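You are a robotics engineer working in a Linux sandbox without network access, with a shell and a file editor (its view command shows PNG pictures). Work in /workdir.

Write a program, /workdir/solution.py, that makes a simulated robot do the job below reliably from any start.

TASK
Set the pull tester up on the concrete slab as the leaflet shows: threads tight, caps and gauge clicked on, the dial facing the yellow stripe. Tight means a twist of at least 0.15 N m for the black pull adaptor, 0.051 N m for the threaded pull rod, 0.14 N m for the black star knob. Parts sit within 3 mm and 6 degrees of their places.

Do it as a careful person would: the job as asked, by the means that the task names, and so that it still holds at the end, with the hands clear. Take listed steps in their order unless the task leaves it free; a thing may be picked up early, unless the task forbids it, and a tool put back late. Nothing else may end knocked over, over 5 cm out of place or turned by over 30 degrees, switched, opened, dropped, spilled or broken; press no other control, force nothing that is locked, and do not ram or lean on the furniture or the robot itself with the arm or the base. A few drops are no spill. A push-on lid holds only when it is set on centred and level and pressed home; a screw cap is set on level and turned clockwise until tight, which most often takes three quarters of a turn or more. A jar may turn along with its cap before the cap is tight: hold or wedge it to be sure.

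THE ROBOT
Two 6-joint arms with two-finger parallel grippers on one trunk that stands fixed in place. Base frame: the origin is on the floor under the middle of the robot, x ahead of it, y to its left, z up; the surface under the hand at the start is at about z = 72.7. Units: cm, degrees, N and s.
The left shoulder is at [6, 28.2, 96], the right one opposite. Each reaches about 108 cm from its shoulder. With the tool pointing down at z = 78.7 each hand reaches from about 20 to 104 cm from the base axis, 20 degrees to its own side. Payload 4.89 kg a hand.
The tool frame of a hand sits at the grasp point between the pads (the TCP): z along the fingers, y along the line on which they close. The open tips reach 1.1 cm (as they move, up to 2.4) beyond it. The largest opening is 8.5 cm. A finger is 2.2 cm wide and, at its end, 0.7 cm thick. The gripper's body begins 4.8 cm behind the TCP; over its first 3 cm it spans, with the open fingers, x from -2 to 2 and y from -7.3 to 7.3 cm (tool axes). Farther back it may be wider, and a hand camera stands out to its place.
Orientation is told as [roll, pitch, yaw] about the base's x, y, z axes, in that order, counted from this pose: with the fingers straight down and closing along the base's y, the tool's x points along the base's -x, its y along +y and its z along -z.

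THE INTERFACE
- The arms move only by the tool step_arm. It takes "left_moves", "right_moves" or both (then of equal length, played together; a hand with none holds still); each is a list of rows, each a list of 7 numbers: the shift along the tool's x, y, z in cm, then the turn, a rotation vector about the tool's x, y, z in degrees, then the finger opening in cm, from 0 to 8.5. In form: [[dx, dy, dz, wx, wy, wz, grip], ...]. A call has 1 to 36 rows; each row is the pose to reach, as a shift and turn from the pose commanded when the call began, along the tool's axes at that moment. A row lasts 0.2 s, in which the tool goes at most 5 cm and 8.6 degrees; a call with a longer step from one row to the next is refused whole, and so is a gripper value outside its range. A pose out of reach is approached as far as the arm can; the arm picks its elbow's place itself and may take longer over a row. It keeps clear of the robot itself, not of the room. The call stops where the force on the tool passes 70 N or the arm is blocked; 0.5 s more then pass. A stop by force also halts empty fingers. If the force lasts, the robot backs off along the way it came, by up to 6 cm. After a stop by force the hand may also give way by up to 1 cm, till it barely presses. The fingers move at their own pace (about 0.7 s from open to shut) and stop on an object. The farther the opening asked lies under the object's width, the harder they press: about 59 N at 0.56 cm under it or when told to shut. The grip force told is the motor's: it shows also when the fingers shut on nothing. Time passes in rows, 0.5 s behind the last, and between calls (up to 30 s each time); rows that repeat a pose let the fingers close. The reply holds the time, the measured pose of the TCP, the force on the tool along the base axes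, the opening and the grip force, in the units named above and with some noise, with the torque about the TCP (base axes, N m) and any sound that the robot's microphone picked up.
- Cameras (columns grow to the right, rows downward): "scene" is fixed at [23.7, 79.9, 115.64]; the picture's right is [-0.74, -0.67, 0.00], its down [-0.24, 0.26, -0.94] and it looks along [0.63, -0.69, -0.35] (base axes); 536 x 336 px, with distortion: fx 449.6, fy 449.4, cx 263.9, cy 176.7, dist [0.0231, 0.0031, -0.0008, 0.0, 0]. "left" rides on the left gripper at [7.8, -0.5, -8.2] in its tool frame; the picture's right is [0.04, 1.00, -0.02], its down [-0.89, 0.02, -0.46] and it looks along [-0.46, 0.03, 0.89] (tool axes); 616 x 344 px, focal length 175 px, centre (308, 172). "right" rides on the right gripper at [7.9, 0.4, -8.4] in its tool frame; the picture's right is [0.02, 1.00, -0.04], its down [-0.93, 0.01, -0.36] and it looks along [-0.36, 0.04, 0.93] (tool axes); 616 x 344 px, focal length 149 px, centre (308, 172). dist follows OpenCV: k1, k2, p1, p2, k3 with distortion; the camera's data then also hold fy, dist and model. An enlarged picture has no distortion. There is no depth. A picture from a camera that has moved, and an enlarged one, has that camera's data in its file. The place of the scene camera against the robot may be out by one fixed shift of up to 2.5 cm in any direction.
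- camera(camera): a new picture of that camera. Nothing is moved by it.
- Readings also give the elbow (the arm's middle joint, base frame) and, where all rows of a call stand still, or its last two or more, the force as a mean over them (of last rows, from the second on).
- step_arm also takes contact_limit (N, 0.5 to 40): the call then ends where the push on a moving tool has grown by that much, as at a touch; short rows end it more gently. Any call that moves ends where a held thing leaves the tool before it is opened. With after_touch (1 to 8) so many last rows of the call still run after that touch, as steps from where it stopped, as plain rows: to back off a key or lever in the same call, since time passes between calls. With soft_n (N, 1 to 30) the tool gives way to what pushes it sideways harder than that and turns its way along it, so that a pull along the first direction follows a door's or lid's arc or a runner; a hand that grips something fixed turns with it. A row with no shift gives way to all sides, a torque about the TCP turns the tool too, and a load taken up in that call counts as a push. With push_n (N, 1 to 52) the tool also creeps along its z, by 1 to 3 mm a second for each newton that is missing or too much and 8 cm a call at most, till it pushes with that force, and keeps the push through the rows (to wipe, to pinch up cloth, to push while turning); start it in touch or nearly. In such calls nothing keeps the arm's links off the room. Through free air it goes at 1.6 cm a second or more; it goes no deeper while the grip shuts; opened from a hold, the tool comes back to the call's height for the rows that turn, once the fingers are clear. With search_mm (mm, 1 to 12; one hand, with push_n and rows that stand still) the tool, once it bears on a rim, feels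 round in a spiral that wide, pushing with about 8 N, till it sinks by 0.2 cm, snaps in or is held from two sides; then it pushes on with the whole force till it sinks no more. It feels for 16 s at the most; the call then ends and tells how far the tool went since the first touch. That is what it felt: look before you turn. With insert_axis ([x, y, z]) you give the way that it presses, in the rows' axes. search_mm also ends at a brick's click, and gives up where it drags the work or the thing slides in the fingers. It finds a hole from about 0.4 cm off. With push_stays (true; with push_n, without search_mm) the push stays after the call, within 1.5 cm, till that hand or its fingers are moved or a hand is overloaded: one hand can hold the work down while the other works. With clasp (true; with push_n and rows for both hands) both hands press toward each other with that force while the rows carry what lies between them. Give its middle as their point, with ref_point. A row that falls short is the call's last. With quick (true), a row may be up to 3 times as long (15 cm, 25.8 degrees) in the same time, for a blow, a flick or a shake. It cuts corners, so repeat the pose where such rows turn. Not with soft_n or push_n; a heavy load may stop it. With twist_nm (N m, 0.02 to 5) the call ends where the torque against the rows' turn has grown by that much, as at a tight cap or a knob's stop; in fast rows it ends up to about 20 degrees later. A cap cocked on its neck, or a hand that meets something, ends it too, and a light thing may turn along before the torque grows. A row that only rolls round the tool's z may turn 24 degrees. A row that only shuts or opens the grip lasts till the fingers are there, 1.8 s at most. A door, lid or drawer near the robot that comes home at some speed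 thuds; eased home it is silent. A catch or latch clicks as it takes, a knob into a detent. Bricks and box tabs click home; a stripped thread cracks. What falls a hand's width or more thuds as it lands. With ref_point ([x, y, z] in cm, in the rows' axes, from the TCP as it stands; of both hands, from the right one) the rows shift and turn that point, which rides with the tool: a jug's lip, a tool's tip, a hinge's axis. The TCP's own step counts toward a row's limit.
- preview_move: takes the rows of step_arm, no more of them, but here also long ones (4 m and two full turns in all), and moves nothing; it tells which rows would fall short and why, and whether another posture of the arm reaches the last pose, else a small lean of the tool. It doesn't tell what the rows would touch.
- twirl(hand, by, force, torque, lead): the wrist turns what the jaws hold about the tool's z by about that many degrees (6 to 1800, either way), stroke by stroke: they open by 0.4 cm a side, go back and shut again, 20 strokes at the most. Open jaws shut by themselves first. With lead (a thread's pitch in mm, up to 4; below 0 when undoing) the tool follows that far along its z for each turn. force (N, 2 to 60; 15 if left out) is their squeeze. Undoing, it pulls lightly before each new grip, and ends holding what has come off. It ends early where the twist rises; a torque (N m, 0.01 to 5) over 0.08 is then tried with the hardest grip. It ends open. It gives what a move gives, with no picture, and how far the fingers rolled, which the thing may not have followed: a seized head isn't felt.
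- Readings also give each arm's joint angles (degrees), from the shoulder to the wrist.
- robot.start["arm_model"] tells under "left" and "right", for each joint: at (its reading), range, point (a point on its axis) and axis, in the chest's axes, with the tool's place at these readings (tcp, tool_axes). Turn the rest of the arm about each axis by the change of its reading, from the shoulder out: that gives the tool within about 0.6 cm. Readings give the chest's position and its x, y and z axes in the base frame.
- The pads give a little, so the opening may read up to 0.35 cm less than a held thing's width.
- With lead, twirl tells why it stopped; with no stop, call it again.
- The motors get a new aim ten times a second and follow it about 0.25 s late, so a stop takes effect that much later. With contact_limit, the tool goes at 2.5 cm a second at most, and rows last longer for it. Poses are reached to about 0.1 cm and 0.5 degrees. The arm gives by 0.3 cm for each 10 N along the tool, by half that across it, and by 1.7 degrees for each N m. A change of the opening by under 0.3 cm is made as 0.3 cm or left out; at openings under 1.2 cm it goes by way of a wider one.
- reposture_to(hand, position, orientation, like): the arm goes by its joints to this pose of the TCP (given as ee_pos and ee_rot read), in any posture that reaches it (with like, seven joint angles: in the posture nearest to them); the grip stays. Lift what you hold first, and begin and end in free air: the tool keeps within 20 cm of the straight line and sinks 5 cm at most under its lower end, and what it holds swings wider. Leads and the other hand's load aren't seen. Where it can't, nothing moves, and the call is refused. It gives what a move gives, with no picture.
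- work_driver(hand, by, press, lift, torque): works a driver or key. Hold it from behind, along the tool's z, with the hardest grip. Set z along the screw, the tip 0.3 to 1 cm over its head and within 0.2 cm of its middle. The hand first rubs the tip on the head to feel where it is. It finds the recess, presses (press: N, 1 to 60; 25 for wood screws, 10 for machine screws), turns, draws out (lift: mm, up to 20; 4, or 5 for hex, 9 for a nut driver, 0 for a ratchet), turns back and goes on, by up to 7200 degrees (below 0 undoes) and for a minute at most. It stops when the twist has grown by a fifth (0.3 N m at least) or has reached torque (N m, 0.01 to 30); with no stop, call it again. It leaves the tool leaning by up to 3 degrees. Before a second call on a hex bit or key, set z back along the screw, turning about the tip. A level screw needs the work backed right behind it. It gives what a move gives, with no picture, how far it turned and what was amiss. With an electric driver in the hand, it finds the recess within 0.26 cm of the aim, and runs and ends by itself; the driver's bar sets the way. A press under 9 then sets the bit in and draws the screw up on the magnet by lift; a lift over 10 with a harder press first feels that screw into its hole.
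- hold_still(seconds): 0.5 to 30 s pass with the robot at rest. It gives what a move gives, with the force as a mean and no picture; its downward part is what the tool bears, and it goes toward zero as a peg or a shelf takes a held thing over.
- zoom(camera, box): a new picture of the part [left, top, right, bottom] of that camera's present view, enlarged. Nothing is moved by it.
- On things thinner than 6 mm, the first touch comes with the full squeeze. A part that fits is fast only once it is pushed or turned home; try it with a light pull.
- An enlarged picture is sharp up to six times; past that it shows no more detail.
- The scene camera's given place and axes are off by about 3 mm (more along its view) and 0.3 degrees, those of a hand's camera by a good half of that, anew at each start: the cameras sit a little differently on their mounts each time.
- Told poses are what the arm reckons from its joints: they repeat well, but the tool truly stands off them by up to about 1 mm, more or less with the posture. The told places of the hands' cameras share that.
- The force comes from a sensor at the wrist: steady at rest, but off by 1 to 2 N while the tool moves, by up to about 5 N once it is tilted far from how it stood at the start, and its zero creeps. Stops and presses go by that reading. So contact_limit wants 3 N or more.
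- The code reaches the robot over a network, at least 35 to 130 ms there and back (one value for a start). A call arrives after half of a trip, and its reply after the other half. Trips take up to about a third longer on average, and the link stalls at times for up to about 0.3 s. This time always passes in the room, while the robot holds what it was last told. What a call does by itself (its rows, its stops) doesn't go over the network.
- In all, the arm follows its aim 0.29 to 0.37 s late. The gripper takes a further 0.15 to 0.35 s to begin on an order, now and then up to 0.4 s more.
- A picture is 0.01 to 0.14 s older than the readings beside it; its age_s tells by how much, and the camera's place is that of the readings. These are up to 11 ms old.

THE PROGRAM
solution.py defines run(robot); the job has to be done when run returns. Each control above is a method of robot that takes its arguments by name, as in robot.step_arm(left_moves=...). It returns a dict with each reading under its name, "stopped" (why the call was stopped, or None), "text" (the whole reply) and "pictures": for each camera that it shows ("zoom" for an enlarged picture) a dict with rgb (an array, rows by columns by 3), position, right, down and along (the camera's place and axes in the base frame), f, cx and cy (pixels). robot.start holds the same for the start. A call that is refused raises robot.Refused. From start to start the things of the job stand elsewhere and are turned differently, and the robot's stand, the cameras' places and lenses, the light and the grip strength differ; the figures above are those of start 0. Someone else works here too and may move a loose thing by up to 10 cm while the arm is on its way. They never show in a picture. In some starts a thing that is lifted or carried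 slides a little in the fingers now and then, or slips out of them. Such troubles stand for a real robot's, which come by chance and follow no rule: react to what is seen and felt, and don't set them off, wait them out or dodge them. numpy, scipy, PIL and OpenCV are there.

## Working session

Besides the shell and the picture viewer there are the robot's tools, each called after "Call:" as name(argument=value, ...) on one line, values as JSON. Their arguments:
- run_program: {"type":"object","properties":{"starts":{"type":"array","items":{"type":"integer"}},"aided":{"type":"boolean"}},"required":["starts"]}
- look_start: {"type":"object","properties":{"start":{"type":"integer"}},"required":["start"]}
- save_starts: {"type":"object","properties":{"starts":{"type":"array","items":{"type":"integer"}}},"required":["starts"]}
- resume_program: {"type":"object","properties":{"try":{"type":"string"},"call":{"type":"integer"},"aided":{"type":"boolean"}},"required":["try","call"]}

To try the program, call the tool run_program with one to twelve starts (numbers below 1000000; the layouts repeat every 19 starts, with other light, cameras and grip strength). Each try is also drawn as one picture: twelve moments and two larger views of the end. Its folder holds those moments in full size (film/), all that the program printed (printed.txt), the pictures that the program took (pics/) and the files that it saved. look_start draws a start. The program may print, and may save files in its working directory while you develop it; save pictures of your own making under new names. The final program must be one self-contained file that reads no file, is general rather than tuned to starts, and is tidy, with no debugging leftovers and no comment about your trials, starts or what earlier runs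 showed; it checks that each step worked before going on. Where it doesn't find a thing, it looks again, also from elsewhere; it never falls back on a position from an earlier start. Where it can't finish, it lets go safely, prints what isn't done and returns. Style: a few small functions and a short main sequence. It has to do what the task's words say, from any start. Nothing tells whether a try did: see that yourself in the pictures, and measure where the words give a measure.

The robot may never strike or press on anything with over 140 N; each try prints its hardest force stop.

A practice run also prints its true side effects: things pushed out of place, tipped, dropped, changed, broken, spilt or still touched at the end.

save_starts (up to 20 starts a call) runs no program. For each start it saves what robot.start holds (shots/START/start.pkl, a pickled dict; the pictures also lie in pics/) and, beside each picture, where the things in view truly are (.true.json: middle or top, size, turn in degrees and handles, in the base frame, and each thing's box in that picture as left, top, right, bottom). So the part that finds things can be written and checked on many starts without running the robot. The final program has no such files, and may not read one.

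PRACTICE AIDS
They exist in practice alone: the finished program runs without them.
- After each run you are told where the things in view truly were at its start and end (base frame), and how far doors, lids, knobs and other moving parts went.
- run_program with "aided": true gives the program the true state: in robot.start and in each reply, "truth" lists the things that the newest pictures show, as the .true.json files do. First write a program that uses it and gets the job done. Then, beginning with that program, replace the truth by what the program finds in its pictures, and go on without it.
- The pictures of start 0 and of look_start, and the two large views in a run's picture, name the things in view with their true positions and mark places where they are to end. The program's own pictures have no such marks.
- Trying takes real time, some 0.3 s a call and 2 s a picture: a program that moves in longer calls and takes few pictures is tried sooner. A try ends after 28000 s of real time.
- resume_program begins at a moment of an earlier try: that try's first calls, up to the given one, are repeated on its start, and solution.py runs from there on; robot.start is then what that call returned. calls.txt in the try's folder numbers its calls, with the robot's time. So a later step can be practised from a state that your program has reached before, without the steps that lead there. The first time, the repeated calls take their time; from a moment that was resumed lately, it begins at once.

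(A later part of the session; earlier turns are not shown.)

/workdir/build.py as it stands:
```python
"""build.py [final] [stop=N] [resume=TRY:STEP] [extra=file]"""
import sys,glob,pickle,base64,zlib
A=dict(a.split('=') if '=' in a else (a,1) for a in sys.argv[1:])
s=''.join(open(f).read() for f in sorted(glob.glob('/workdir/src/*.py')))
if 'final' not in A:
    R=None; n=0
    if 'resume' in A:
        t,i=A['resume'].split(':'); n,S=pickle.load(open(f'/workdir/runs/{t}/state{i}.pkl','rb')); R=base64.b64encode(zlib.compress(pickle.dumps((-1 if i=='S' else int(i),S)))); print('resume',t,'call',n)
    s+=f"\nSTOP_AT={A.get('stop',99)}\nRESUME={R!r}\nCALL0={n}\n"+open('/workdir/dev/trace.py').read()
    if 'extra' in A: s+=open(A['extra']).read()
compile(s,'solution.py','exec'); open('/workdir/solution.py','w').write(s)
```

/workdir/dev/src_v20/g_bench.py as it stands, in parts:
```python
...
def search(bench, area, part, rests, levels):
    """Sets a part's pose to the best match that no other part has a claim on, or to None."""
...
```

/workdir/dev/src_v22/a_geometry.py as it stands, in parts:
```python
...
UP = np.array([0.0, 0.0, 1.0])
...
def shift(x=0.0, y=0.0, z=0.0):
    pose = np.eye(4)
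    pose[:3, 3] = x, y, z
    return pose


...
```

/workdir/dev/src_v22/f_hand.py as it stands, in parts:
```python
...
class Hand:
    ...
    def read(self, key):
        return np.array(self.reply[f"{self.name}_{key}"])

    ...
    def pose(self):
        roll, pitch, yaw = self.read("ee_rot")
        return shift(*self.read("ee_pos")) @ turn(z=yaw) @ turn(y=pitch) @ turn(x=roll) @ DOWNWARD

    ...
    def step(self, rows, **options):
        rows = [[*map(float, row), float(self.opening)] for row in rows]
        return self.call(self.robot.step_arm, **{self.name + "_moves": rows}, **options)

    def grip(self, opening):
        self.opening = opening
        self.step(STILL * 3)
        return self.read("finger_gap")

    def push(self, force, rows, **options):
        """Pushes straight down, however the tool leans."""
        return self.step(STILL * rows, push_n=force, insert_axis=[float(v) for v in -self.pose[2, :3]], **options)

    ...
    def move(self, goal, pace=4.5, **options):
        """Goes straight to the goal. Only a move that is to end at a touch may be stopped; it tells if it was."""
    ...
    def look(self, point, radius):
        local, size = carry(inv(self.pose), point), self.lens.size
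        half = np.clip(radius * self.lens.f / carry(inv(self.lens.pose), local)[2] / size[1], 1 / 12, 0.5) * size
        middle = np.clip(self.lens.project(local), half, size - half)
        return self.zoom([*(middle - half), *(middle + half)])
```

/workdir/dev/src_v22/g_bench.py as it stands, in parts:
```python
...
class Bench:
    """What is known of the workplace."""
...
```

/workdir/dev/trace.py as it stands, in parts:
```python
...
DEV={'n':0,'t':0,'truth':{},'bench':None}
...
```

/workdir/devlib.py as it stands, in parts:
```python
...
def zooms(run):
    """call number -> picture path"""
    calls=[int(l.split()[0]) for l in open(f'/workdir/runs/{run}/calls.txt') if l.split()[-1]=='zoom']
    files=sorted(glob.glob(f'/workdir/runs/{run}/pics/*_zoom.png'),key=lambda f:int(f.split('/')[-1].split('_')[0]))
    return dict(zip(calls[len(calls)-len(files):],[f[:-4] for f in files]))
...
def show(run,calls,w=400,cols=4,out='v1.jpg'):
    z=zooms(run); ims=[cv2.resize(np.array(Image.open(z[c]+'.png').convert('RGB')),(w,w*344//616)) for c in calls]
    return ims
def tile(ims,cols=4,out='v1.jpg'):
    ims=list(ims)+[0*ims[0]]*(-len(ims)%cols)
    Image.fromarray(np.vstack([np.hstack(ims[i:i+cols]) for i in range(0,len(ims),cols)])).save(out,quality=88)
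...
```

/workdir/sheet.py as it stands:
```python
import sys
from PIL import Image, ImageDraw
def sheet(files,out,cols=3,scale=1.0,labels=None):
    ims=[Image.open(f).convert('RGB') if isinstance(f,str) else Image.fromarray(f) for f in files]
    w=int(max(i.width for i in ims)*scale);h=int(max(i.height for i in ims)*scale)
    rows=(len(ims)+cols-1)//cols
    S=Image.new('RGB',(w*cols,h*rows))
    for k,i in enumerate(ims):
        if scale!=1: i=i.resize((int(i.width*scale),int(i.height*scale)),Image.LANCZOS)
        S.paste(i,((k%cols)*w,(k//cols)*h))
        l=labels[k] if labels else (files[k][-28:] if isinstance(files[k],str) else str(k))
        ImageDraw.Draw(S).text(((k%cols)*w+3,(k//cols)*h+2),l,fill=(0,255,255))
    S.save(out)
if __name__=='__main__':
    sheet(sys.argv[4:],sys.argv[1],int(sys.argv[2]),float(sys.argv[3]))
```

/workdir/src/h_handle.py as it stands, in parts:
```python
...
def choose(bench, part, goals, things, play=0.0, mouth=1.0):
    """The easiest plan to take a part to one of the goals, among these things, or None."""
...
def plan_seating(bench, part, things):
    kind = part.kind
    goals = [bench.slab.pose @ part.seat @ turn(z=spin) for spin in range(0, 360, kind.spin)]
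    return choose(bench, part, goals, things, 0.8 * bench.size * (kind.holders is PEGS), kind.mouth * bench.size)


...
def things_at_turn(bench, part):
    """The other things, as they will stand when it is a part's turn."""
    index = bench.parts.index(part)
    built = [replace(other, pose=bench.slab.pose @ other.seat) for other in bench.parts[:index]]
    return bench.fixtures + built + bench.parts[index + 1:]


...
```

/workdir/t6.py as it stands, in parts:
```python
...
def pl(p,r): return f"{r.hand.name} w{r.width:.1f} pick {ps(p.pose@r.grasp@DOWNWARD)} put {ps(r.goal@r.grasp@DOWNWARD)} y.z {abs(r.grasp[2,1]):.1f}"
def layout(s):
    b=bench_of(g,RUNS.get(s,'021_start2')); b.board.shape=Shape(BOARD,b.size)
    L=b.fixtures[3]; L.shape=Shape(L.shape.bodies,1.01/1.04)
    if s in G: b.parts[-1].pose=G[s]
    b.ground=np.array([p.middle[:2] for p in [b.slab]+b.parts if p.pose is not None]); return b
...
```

Call:
resume_program(try="022_start2", call=427, aided=true)

```text
start 2: the program ran to its end; ended at 892 s after 8 calls; force stops 0; side effects: none; picture: runs/023_start2/film.png
truly, at the start (base frame, cm): tester foot plate middle [52.1, 45.7, 73.6], turned -109.0 degrees; red tester bridge middle [67.7, 37.9, 74.1], turned 71.0 degrees; blue load cell middle [77.0, 28.5, 74.5], turned 50.0 degrees; tester leg middle [74.5, -11.7, 79.8], turned 67.0 degrees; bearing washer middle [65.7, -19.0, 75.1], turned 104.0 degrees; tester leg middle [74.3, -17.6, 79.8], turned 172.0 degrees; bearing washer middle [65.5, -26.0, 75.1], turned 89.0 degrees; brass ball cage middle [65.9, -12.0, 75.1], turned -108.0 degrees; black pull adaptor middle [85.4, 18.5, 74.7], turned 22.0 degrees; threaded pull rod middle [74.2, -23.5, 81.3], turned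 48.0 degrees; black star knob middle [54.3, -40.2, 74.7], turned -145.0 degrees; load gauge middle [69.9, -40.1, 74.2], turned -61.0 degrees; black leg cap middle [47.6, -24.5, 73.9], turned 123.0 degrees; black leg cap middle [57.2, -16.5, 74.9], turned -173.0 degrees; tester parts board middle [65.1, -21.1, 74.4], turned -92.0 degrees; concrete test slab middle [67.4, 10.8, 77.1], turned -65.0 degrees
truly, at the end (base frame, cm): tester foot plate middle [67.4, 10.7, 80.1], turned 116.0 degrees; red tester bridge middle [67.5, 10.6, 88.1], turned -64.0 degrees; blue load cell middle [77.0, 28.5, 74.5], turned 50.0 degrees; bearing washer middle [65.7, -19.0, 75.1], turned 104.0 degrees; tester leg middle [64.2, 17.2, 84.6], turned -152.0 degrees; bearing washer middle [65.5, -26.0, 75.1], turned 89.0 degrees; brass ball cage middle [65.9, -12.0, 75.1], turned -108.0 degrees; black pull adaptor middle [67.4, 10.8, 81.2], turned -91.0 degrees; threaded pull rod middle [67.4, 10.8, 88.3], turned 82.0 degrees; black star knob middle [54.3, -40.2, 74.7], turned -145.0 degrees; load gauge middle [69.9, -40.1, 74.2], turned -61.0 degrees; black leg cap middle [64.2, 17.3, 89.6], turned -171.0 degrees; black leg cap middle [70.7, 4.1, 89.8], turned -148.0 degrees; concrete test slab middle [67.4, 10.8, 77.1], turned -65.0 degrees; tester parts board middle [65.1, -21.1, 74.4], turned -92.0 degrees; pull tester leaflet middle [99.8, 26.4, 85.4], turned -89.0 degrees
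```

```bash
cd /workdir && sed -E "s/(left|right) joints allow a turn[^]]*\]//; s/, /,/g; s/ +/ /g" runs/023_start2/log.txt | cut -c1-700
```

```text
 . 404 871.8 l {'push_n': 8,'search_mm': 3} [70.38,3.97,93.53] [0.2,-0.1,-65.0] F [0.1,0.8,8.1] T 0.0 g 0.0 42.7 the left tool went since the first touch: [-0.11,-0.16,-0.02]
 . 405 888.7 l {'push_n': 8,'search_mm': 5} [70.51,3.68,93.48] [0.2,0.1,-64.9] F [-1.7,3.0,8.0] T 0.01 g 0.0 42.7 the left tool went since the first touch: [0.14,-0.28,-0.06]
 . 406 889.8 l [70.45,3.64,95.52] [0.1,0.0,-65.0] F [0.8,-0.4,-0.1] T -0.02 g 0.0 42.3 
 . 407 892.0 l [70.44,3.64,95.52] [0.0,0.0,-65.0] F [0.5,-0.4,-0.3] T -0.02 g 6.05 0.1 
[{'name': 'black leg cap','centre': [64.2,17.3,89.6],'size': [2.4,2.4,1.8],'yaw': -171.0,'tilt': 0,'foot_top_z': [88.7,90.6]},{'name': 'black leg cap','centre': [70.7,4.1,89.8],'size': [2.4,2.4,1.8],'yaw': -148.0,'tilt': 0,'foot_top_z': [88.8,90.7]}]
END done
```

```bash
cd /workdir && cat > dev/rub.py <<'E'

def _run(robot):
    b=Bench(robot); h=b.hands[0]; h.opening=0
    def see():
        h.look(h.pose[:3,3]-3*UP,2.5); print(DEV['truth'].get('cap'))
    see()
    h.step([[0,0,-1.5,0,0,0]]*2); see()
    h.move(shift(z=-3)@h.pose,pace=.2,contact_limit=4); see()
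    h.push(8,3,search_mm=5); see()
    h.step([[0,0,-1.5,0,0,0]]*2); see()
    h.move(shift(z=-3)@h.pose,pace=.2,contact_limit=4); see()
E
python3 build.py resume=022_start2:7 extra=dev/rub.py
```

```text
resume 022_start2 call 400
```

Call:
resume_program(try="022_start2", call=427, aided=true)

```text
start 2: the program ran to its end; ended at 879 s after 14 calls; force stops 0; side effects: pt cap1 is still touched; picture: runs/024_start2/film.png
truly, at the start (base frame, cm): tester foot plate middle [52.1, 45.7, 73.6], turned -109.0 degrees; red tester bridge middle [67.7, 37.9, 74.1], turned 71.0 degrees; blue load cell middle [77.0, 28.5, 74.5], turned 50.0 degrees; tester leg middle [74.5, -11.7, 79.8], turned 67.0 degrees; bearing washer middle [65.7, -19.0, 75.1], turned 104.0 degrees; tester leg middle [74.3, -17.6, 79.8], turned 172.0 degrees; bearing washer middle [65.5, -26.0, 75.1], turned 89.0 degrees; brass ball cage middle [65.9, -12.0, 75.1], turned -108.0 degrees; black pull adaptor middle [85.4, 18.5, 74.7], turned 22.0 degrees; threaded pull rod middle [74.2, -23.5, 81.3], turned 48.0 degrees; black star knob middle [54.3, -40.2, 74.7], turned -145.0 degrees; load gauge middle [69.9, -40.1, 74.2], turned -61.0 degrees; black leg cap middle [47.6, -24.5, 73.9], turned 123.0 degrees; black leg cap middle [57.2, -16.5, 74.9], turned -173.0 degrees; tester parts board middle [65.1, -21.1, 74.4], turned -92.0 degrees; concrete test slab middle [67.4, 10.8, 77.1], turned -65.0 degrees
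truly, at the end (base frame, cm): tester foot plate middle [67.4, 10.7, 80.1], turned 116.0 degrees; red tester bridge middle [67.5, 10.7, 88.1], turned -64.0 degrees; blue load cell middle [77.0, 28.5, 74.5], turned 50.0 degrees; bearing washer middle [65.7, -19.0, 75.1], turned 104.0 degrees; tester leg middle [64.3, 17.3, 84.6], turned -152.0 degrees; bearing washer middle [65.5, -26.0, 75.1], turned 89.0 degrees; brass ball cage middle [65.9, -12.0, 75.1], turned -108.0 degrees; black pull adaptor middle [67.4, 10.8, 81.2], turned -91.0 degrees; threaded pull rod middle [67.4, 10.8, 88.3], turned 82.0 degrees; black star knob middle [54.3, -40.2, 74.7], turned -145.0 degrees; load gauge middle [69.9, -40.1, 74.2], turned -61.0 degrees; black leg cap middle [64.3, 17.3, 89.6], turned -172.0 degrees; black leg cap middle [70.8, 3.9, 90.0], turned -156.0 degrees; concrete test slab middle [67.4, 10.8, 77.1], turned -65.0 degrees; tester parts board middle [65.1, -21.1, 74.4], turned -92.0 degrees; pull tester leaflet middle [99.8, 26.4, 85.4], turned -89.0 degrees
```

```bash
cd /workdir && sed -E "s/(left|right) joints allow a turn[^]]*\]//; s/, /,/g; s/ +/ /g; s/'name': 'black leg cap',//g" runs/024_start2/log.txt | cut -c1-300;  python3 -c "
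from devlib import *
z=sorted(zooms('024_start2'))[-6:]
tile(show('024_start2',z,w=500),3)"
```

```text
[{'centre': [64.4,17.4,89.6],'size': [2.4,2.4,1.8],'yaw': -172.0,'tilt': 0,'foot_top_z': [88.7,90.6]},{'centre': [71.1,4.0,90.1],'size': [2.4,2.4,1.8],'yaw': -156.0,'tilt': 29,'foot_top_z': [88.5,91.7]}]
 . 405 855.6 l [70.5,4.14,95.09] [0.1,0.0,-65.0] F [0.8,-0.3,-0.3] T -0.02 g 0.0 42.5 
[{'centre': [64.4,17.4,89.6],'size': [2.4,2.4,1.8],'yaw': -172.0,'tilt': 0,'foot_top_z': [88.7,90.6]},{'centre': [70.9,4.0,90.0],'size': [2.4,2.4,1.8],'yaw': -157.0,'tilt': 24,'foot_top_z': [88.5,91.5]}]
 . 407 858.5 l {'contact_limit': 4} [70.51,4.12,93.5] [0.0,0.0,-65.0] F [0.5,-0.2,1.2] T 0.0 g 0.0 42.2 stopped in row 11 (left hand): the force on the tool changed by as much as was asked; the commanded 
[{'centre': [64.4,17.4,89.6],'size': [2.4,2.4,1.8],'yaw': -172.0,'tilt': 0,'foot_top_z': [88.7,90.6]},{'centre': [70.9,4.0,90.0],'size': [2.4,2.4,1.8],'yaw': -156.0,'tilt': 25,'foot_top_z': [88.5,91.5]}]
 . 409 875.9 l {'push_n': 8,'search_mm': 5} [70.2,3.97,93.45] [0.2,-0.1,-65.0] F [0.2,-0.1,7.7] T 0.01 g 0.0 42.6 the left tool went since the first touch: [-0.33,-0.16,-0.04]
[{'centre': [64.3,17.3,89.6],'size': [2.4,2.4,1.8],'yaw': -172.0,'tilt': 0,'foot_top_z': [88.7,90.6]},{'centre': [70.8,3.9,90.0],'size': [2.4,2.4,1.8],'yaw': -156.0,'tilt': 19,'foot_top_z': [88.7,91.3]}]
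 . 411 877.0 l [70.19,3.98,94.48] [0.1,0.0,-65.0] F [0.7,-0.2,-0.1] T -0.03 g 0.0 42.8 
[{'centre': [64.3,17.3,89.6],'size': [2.4,2.4,1.8],'yaw': -172.0,'tilt': 0,'foot_top_z': [88.7,90.6]},{'centre': [70.8,3.9,90.0],'size': [2.4,2.4,1.8],'yaw': -156.0,'tilt': 19,'foot_top_z': [88.7,91.3]}]
 . 413 879.4 l {'contact_limit': 4} [70.17,3.96,93.45] [0.1,0.0,-65.0] F [0.8,-0.4,1.3] T 0.01 g 0.0 42.4 stopped in row 9 (left hand): the force on the tool changed by as much as was asked; the commanded p
[{'centre': [64.3,17.3,89.6],'size': [2.4,2.4,1.8],'yaw': -172.0,'tilt': 0,'foot_top_z': [88.7,90.6]},{'centre': [70.8,3.9,90.0],'size': [2.4,2.4,1.8],'yaw': -156.0,'tilt': 19,'foot_top_z': [88.7,91.3]}]
END done
```

View /workdir/v1.jpg

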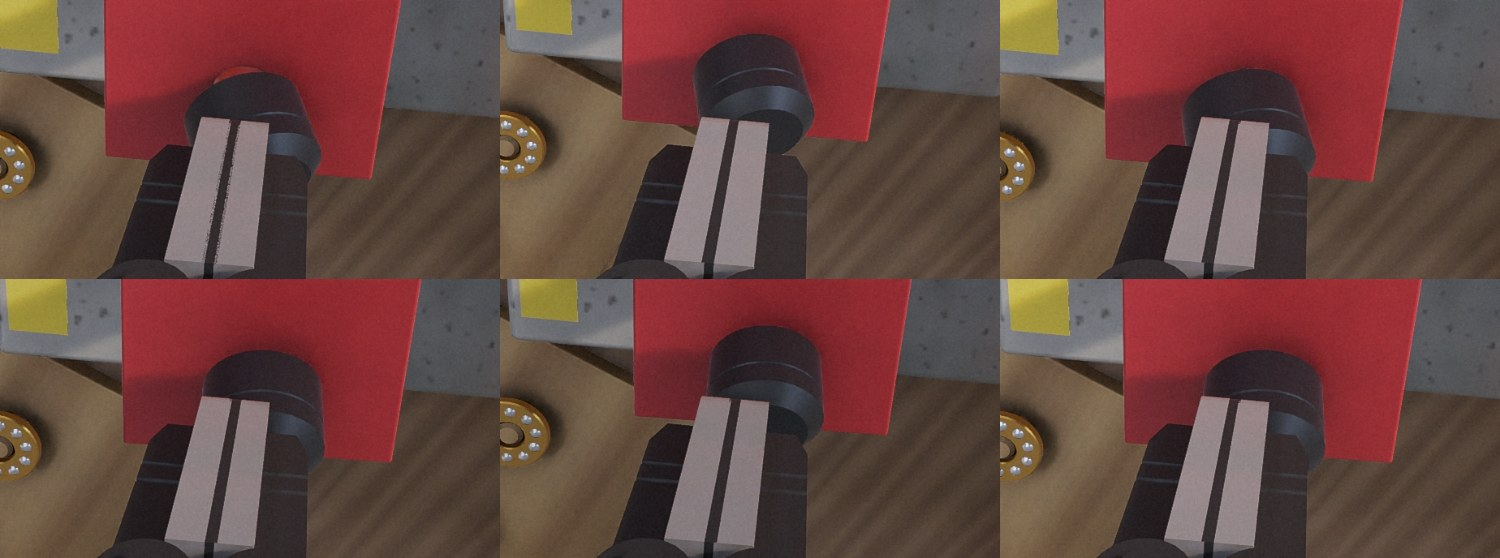

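```bash
cd /workdir && cat > t14.py <<'E'
import glob,re
import numpy as np
for f in sorted(glob.glob('runs/022*/log.txt')):
    part=None; out=[]; zp=0
    for l in open(f):
        if l.startswith('== '): part=l.split()[2]
        if part not in('cap','gauge'): continue
        if l.startswith('      . '):
            z=float(re.search(r'\[[-\d.]+, [-\d.]+, ([-\d.]+)\]',l).group(1))
            if "'contact_limit': 4}" in l: out.append(f"{part} {z-zp+2:.2f}")
            zp=z
    if out: print(f.split('/')[1],*out)
E
python3 t14.py; grep -h "plan_seating.* gauge [lr]" runs/022*/log.txt | cut -c1-200; cat > t15.py <<'E'
from t6 import *
for s in map(int,sys.argv[1:]):
    b=layout(s); p=b.parts[-1]; th=things_at_turn(b,p); t=time.time()
    r=choose(b,p,[b.slab.pose@p.seat],th,0,1.1)
    r2=plan_seating(b,p,th)
    print(s,'DIRECT',r and pl(p,r),'\n    any',r2 and pl(p,r2))
E
python3 t15.py $(seq 0 18)
```

```text
022_start0 cap 0.17
022_start10 cap 0.20 cap 0.09 gauge 0.15
022_start11 cap 0.23 cap 0.24 gauge 0.12
022_start13 cap 0.17 cap 0.29 gauge 0.10
022_start2 cap 0.21 cap 0.81 cap 0.72 cap 0.71 cap 0.72 cap 0.68 cap 0.71 cap 0.66 cap 0.64 gauge 0.01 gauge -0.06 gauge -0.01 gauge 0.03 gauge 0.01 gauge 0.01 gauge -0.04
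022_start5 cap 0.21 cap 0.21 gauge 0.04 gauge -0.03 gauge 0.04
022_start6 cap 0.30 cap 0.27 gauge 0.17
022_start7 cap 0.13 cap 0.16 gauge 0.18
022_start9 cap 0.19
  plan_seating [641 t=1311 cpu=0.5] gauge left grasp [-1.11  0.    0.47] pick [56.61  3.13 76.02] yaw -149.9 tilt 34.8 put [66.26 13.77 95.9 ] yaw -12.7 tilt 55.0
  plan_seating [722 t=1455 cpu=0.4] gauge left grasp [-1.3   0.    0.47] pick [70.85 -1.34 75.05] yaw -60.0 tilt 29.7 put [36.51 10.49 92.91] yaw 5.6 tilt 60.0
  plan_seating [758 t=1519 cpu=0.5] gauge left grasp [-0.87  0.    0.29] pick [58.63 13.25 75.76] yaw -149.9 tilt 34.8 put [68.91  7.66 96.3 ] yaw -17.3 tilt 55.0
  plan_seating [958 t=1740 cpu=0.6] gauge left grasp [-1.06  0.    0.42] pick [48.59  3.21 75.17] yaw -149.8 tilt 34.9 put [60.48  7.97 96.  ] yaw -19.1 tilt 55.0
  plan_seating [654 t=1348 cpu=0.3] gauge right grasp [-1.24  0.    0.59] pick [80.76 -3.46 75.42] yaw -60.3 tilt 35.1 put [62.73 11.02 93.27] yaw 22.2 tilt 55.0
  plan_seating [620 t=1324 cpu=0.4] gauge right grasp [-1.07 -0.    0.43] pick [47.24 -3.46 75.89] yaw -119.9 tilt 35.1 put [58.71  3.15 96.53] yaw 36.3 tilt 55.0
  plan_seating [679 t=1338 cpu=0.3] gauge right grasp [-0.8  -0.    1.08] pick [ 41.81 -27.61  74.36] yaw 158.6 tilt 60.0 put [56.56  4.9  94.77] yaw 29.7 tilt 30.0
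  plan_seating [734 t=1445 cpu=0.5] gauge left grasp [-1.14  0.    0.5 ] pick [42.57 -0.83 74.71] yaw -149.7 tilt 35.1 put [56.38  5.86 94.18] yaw -29.9 tilt 55.0
0 DIRECT None 
    any None
1 DIRECT right w4.8 pick [ 48.4 -34.5  75.9] yaw -173 tilt 30 put [ 53.6 -10.6  93.2] yaw 29 tilt 60 y.z 0.0 
    any right w4.8 pick [ 48.5 -34.5  75.8] yaw 7 tilt 35 put [ 51.4 -11.8  93.3] yaw 29 tilt 55 y.z 0.0
2 DIRECT None 
    any None
3 DIRECT None 
    any right w4.7 pick [ 78.  -17.1  74.8] yaw -137 tilt 35 put [53.7  4.1 92.8] yaw 35 tilt 55 y.z 0.0
4 DIRECT None 
    any right w5.2 pick [ 95.8 -12.4  75.6] yaw 167 tilt 35 put [57.6  4.  95.9] yaw 26 tilt 55 y.z 0.0
5 DIRECT None 
    any None
6 DIRECT None 
    any None
7 DIRECT right w5.0 pick [ 41.9 -27.3  74.4] yaw 159 tilt 60 put [58.1  5.8 94.8] yaw -165 tilt 30 y.z 0.0 
    any right w5.0 pick [ 41.9 -27.3  74.4] yaw 159 tilt 60 put [56.6  5.2 94.8] yaw 30 tilt 30 y.z 0.0
8 DIRECT right w4.8 pick [ 79.5 -43.7  76. ] yaw 76 tilt 50 put [67.6  2.9 94.4] yaw 144 tilt 40 y.z 0.0 
    any right w4.8 pick [ 79.4 -44.1  76.2] yaw 76 tilt 35 put [65.5  3.3 94. ] yaw 9 tilt 55 y.z 0.0
9 DIRECT None 
    any None
10 DIRECT None 
    any None
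11 DIRECT None 
    any None
12 DIRECT None 
    any None
13 DIRECT None 
    any None
14 DIRECT right w5.2 pick [ 78.7 -35.8  75.9] yaw -74 tilt 35 put [56.5 -8.8 96.2] yaw -2 tilt 55 y.z 0.0 
    any right w5.2 pick [ 78.7 -35.8  75.9] yaw 106 tilt 35 put [54.5 -9.3 96.2] yaw 28 tilt 55 y.z 0.0
15 DIRECT None 
    any right w5.2 pick [ 76.2 -50.6  75.4] yaw -164 tilt 35 put [67.7 -3.7 95.5] yaw 27 tilt 55 y.z 0.0
16 DIRECT None 
    any right w4.9 pick [ 83.6 -15.4  76.2] yaw 142 tilt 35 put [59.5  6.8 95.2] yaw 39 tilt 55 y.z 0.0
17 DIRECT right w4.6 pick [ 60.9 -35.8  74.6] yaw -1 tilt 35 put [59.1 14.3 92.5] yaw 138 tilt 55 y.z 0.0 
    any right w4.6 pick [ 60.9 -35.8  74.6] yaw -1 tilt 35 put [59.1 14.3 92.5] yaw 138 tilt 55 y.z 0.0
18 DIRECT None 
    any right w4.6 pick [ 64.2 -29.5  76.4] yaw 1 tilt 35 put [54.7  0.8 94.2] yaw 26 tilt 55 y.z 0.0
```

```bash
cd /workdir && for r in 019_start1 022_start10 022_start11 022_start7 022_start5; do awk '/^== 13/{f=1} f' runs/$r/log.txt | grep -B2 "search_mm" | sed -E "s/(left|right) joints allow a turn[^]]*\]//; s/, /,/g; s/ +/ /g; s/stopped in.*/TOUCH/; s/the (left|right) tool went since the first touch/went/" | cut -c1-170; echo; done; cat > dev/rub.py <<'E'

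def _run(robot):
    b=Bench(robot); h=min(b.hands,key=lambda h:h.read('finger_gap')); h.grip(0)
    for k in range(8): h.step([[0,0,-.12,0,0,0]])
    h.look(h.pose[:3,3]-9*UP,14); print(DEV['truth'].get('slab'),DEV['truth'].get('gauge'))
    h.move(shift(z=-1.3)@h.pose,pace=.04,contact_limit=3)
    for k in range(5): h.step([[0,0,.06,0,0,0]])
    h.grip(5)
E
python3 build.py resume=022_start5:13 extra=dev/rub.py
```

```text
 . 748 1265.2 r [51.18,-11.83,94.92] [0.2,-59.9,28.5] F [2.2,1.2,1.0] g 4.76 90.2 
 . 749 1266.9 r {'contact_limit': 3.5} [51.17,-11.85,94.28] [0.1,-59.9,28.5] F [2.3,0.1,0.5] g 4.76 90.1 TOUCH
 . 750 1285.0 r {'push_n': 8,'search_mm': 4} [51.14,-11.91,93.41] [0.4,-60.5,27.5] F [3.8,4.4,9.1] g 4.76 90.1 went: [0.02,0.01,-0.01]

 . 657 1345.8 l [66.23,13.79,97.51] [0.2,-54.9,-13.0] F [0.7,0.9,1.0] T -0.06 g 5.17 83.9 
 . 658 1347.4 l {'contact_limit': 3.5} [66.19,13.77,96.95] [0.1,-54.8,-13.0] F [0.5,1.6,1.0] T -0.14 g 5.17 83.4 TOUCH
 . 659 1358.2 l {'push_n': 8,'search_mm': 4} [65.94,13.85,96.04] [-0.3,-57.3,-12.1] F [2.0,-0.8,2.4] T -0.15 g 5.17 83.4 went: [-0.2,0.05,0.02] TOUCH

 . 737 1487.5 l [36.39,10.45,94.51] [-0.3,-59.9,5.8] F [-0.1,1.4,-1.5] T -0.18 g 4.69 73.1 
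 . 738 1489.2 l {'contact_limit': 3.5} [36.42,10.5,93.87] [-0.2,-59.9,5.8] F [-1.1,2.7,-0.1] T -0.32 g 4.69 73.0 TOUCH
 . 739 1507.5 l {'push_n': 8,'search_mm': 4} [36.39,10.44,92.99] [0.7,-60.1,6.9] F [-4.7,7.0,6.8] T -0.27 g 4.69 73.5 went: [0.07,-0.03,0.0]

 . 753 1482.1 l [56.29,5.88,95.74] [0.1,-54.9,-29.9] F [-0.2,1.0,1.6] T -0.03 g 5.04 42.4 
 . 754 1483.7 l {'contact_limit': 3.5} [56.28,5.9,95.18] [0.1,-54.9,-29.9] F [-0.6,0.8,1.0] T -0.01 g 5.04 42.4 TOUCH
 . 755 1501.7 l {'push_n': 8,'search_mm': 4} [56.36,5.89,94.29] [-0.1,-55.3,-29.5] F [-2.0,3.9,8.3] T -0.08 g 5.04 42.3 went: [0.08,-0.03,0.0]

 . 667 1371.8 r [62.65,11.05,94.82] [-0.2,-54.9,22.6] F [0.0,0.3,0.5] T -0.04 g 4.64 58.4 
 . 668 1373.5 r {'contact_limit': 3.5} [62.6,11.01,94.08] [-0.3,-54.7,22.7] F [-2.5,-1.0,0.0] T -0.06 g 4.64 58.9 TOUCH
 . 669 1375.7 r {'push_n': 8,'search_mm': 4} [62.55,10.98,93.21] [-0.1,-55.3,22.0] F [-0.2,0.5,1.3] T -0.1 g 4.64 59.2 went: [-0.02,-0.03,-0.07] heard: snap TOUCH

resume 022_start5 call 638
```

Call:
resume_program(try="022_start5", call=680, aided=true)

```text
start 5: the program ran to its end; ended at 1419 s after 21 calls; force stops 0; side effects: the hand isn't clear of pt wheel; picture: runs/025_start5/film.png
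truly, at the start (base frame, cm): tester foot plate middle [53.5, 34.6, 73.7], turned -116.0 degrees; red tester bridge middle [64.4, 36.7, 74.1], turned -90.0 degrees; blue load cell middle [76.9, 24.9, 74.4], turned -55.0 degrees; tester leg middle [77.2, -11.9, 79.0], turned 77.0 degrees; bearing washer middle [70.2, -18.9, 75.0], turned -76.0 degrees; tester leg middle [77.9, -22.1, 79.0], turned -3.0 degrees; bearing washer middle [70.6, -24.8, 75.0], turned 116.0 degrees; brass ball cage middle [69.8, -12.8, 75.0], turned 76.0 degrees; black pull adaptor middle [88.0, -32.1, 74.6], turned -24.0 degrees; threaded pull rod middle [77.6, -17.0, 80.3], turned -54.0 degrees; black star knob middle [61.1, -37.8, 74.6], turned -80.0 degrees; load gauge middle [71.8, -36.7, 74.2], turned 50.0 degrees; black leg cap middle [82.9, -12.1, 73.9], turned 141.0 degrees; black leg cap middle [55.9, 6.8, 73.9], turned -155.0 degrees; tester parts board middle [69.9, -20.7, 74.4], turned -86.0 degrees; concrete test slab middle [69.2, 9.1, 76.7], turned -112.0 degrees
truly, at the end (base frame, cm): tester foot plate middle [69.3, 9.3, 79.3], turned -112.0 degrees; red tester bridge middle [69.2, 9.3, 86.2], turned -113.0 degrees; blue load cell middle [67.0, 10.3, 88.0], turned -113.0 degrees; tester leg middle [66.8, 3.5, 83.2], turned 87.0 degrees; bearing washer middle [69.2, 9.3, 89.5], turned -62.0 degrees; tester leg middle [71.7, 15.1, 83.2], turned 12.0 degrees; bearing washer middle [69.2, 9.3, 90.6], turned 137.0 degrees; brass ball cage middle [69.2, 9.2, 90.0], turned 97.0 degrees; black pull adaptor middle [69.2, 9.3, 80.2], turned 126.0 degrees; threaded pull rod middle [69.2, 9.3, 86.4], turned -98.0 degrees; black star knob middle [69.2, 9.3, 92.3], turned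 152.0 degrees; load gauge middle [63.9, 11.5, 91.7], turned 112.0 degrees; black leg cap middle [71.7, 15.1, 87.5], turned 164.0 degrees; black leg cap middle [66.8, 3.5, 87.5], turned -111.0 degrees; concrete test slab middle [69.2, 9.3, 76.7], turned -113.0 degrees; pull tester leaflet middle [97.0, 28.2, 87.4], turned -88.0 degrees
```

```bash
cd /workdir && sed -E "s/(left|right) joints allow a turn[^]]*\]//; s/, /,/g; s/ +/ /g; s/'name': 'black leg cap',//g" runs/025_start5/log.txt | cut -c1-330
```

```text
 . 642 1397.5 r [63.87,11.48,94.96] [-0.1,0.0,112.0] F [0.0,-0.2,0.4] T -0.01 g 2.03 57.9 
 . 643 1398.4 r [63.88,11.48,94.96] [-0.1,0.0,111.9] F [0.2,0.0,-1.8] T 0.0 g 2.03 57.6 
 . 644 1399.3 r [63.89,11.48,94.97] [0.0,0.0,111.9] F [0.8,-0.1,-4.9] T -0.01 g 2.03 57.5 
 . 645 1400.2 r [63.91,11.47,94.98] [0.0,-0.1,111.9] F [0.5,-0.7,-7.8] T -0.02 g 2.03 57.6 
 . 646 1401.2 r [63.92,11.47,94.98] [0.1,-0.1,111.9] F [0.1,-0.5,-11.1] T -0.02 g 2.03 57.7 
 . 647 1402.1 r [63.92,11.46,95.01] [0.1,-0.1,111.9] F [-0.3,-0.3,-16.5] T -0.03 g 2.03 57.5 
 . 648 1403.0 r [63.92,11.46,95.01] [0.1,-0.2,111.9] F [-0.7,-0.5,-19.9] T -0.04 g 2.03 57.0 
 . 649 1403.9 r [63.86,11.46,95.83] [-0.2,0.0,112.0] F [-0.6,0.2,-0.4] T 0.0 g 2.03 57.2 heard: pop
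 . 650 1404.8 r [63.86,11.46,95.88] [-0.1,0.0,112.0] F [-0.4,0.1,-0.8] T -0.01 g 2.03 57.8 
[{'name': 'concrete test slab','centre': [69.2,9.3,76.7],'size': [22.3,15.8,7.1],'yaw': -113.0,'tilt': 0,'foot_top_z': [73.1,80.2]}] [{'name': 'load gauge','centre': [63.9,11.5,92.5],'size': [4.6,2.0,6.8],'yaw': 112.0,'tilt': 0,'foot_top_z': [89.1,95.9]}]
 . 652 1409.6 r {'contact_limit': 3} [63.89,11.47,95.1] [-0.1,0.0,112.0] F [-0.5,0.3,-0.6] T -0.01 g 2.03 57.5 
 . 653 1411.8 r {'contact_limit': 3} [63.89,11.47,95.09] [-0.1,0.0,112.0] F [-0.3,0.1,1.3] T 0.0 g 2.03 57.6 stopped in row 8 (right hand): the force on the tool changed by as much as was asked; the commanded 
 . 654 1412.7 r [63.88,11.47,95.09] [-0.1,0.0,112.0] F [-0.2,0.4,0.4] T -0.01 g 2.03 57.1 
 . 655 1413.6 r [63.88,11.48,95.08] [-0.1,0.0,112.0] F [-0.8,0.1,2.7] T 0.01 g 2.03 57.6 
 . 656 1414.5 r [63.88,11.48,95.07] [-0.2,0.0,112.0] F [-0.3,0.0,4.6] T 0.0 g 2.03 57.6 
 . 657 1415.5 r [63.88,11.48,95.07] [-0.2,0.0,112.0] F [-0.6,0.3,4.4] T 0.0 g 2.03 57.3 
 . 658 1416.4 r [63.88,11.49,95.06] [-0.2,0.0,112.0] F [-0.9,-0.1,6.2] T -0.01 g 2.03 57.4 
 . 659 1418.9 r [63.88,11.49,95.09] [-0.1,0.0,112.0] F [-0.4,0.4,0.4] T -0.01 g 5.03 0.0 
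END done
```

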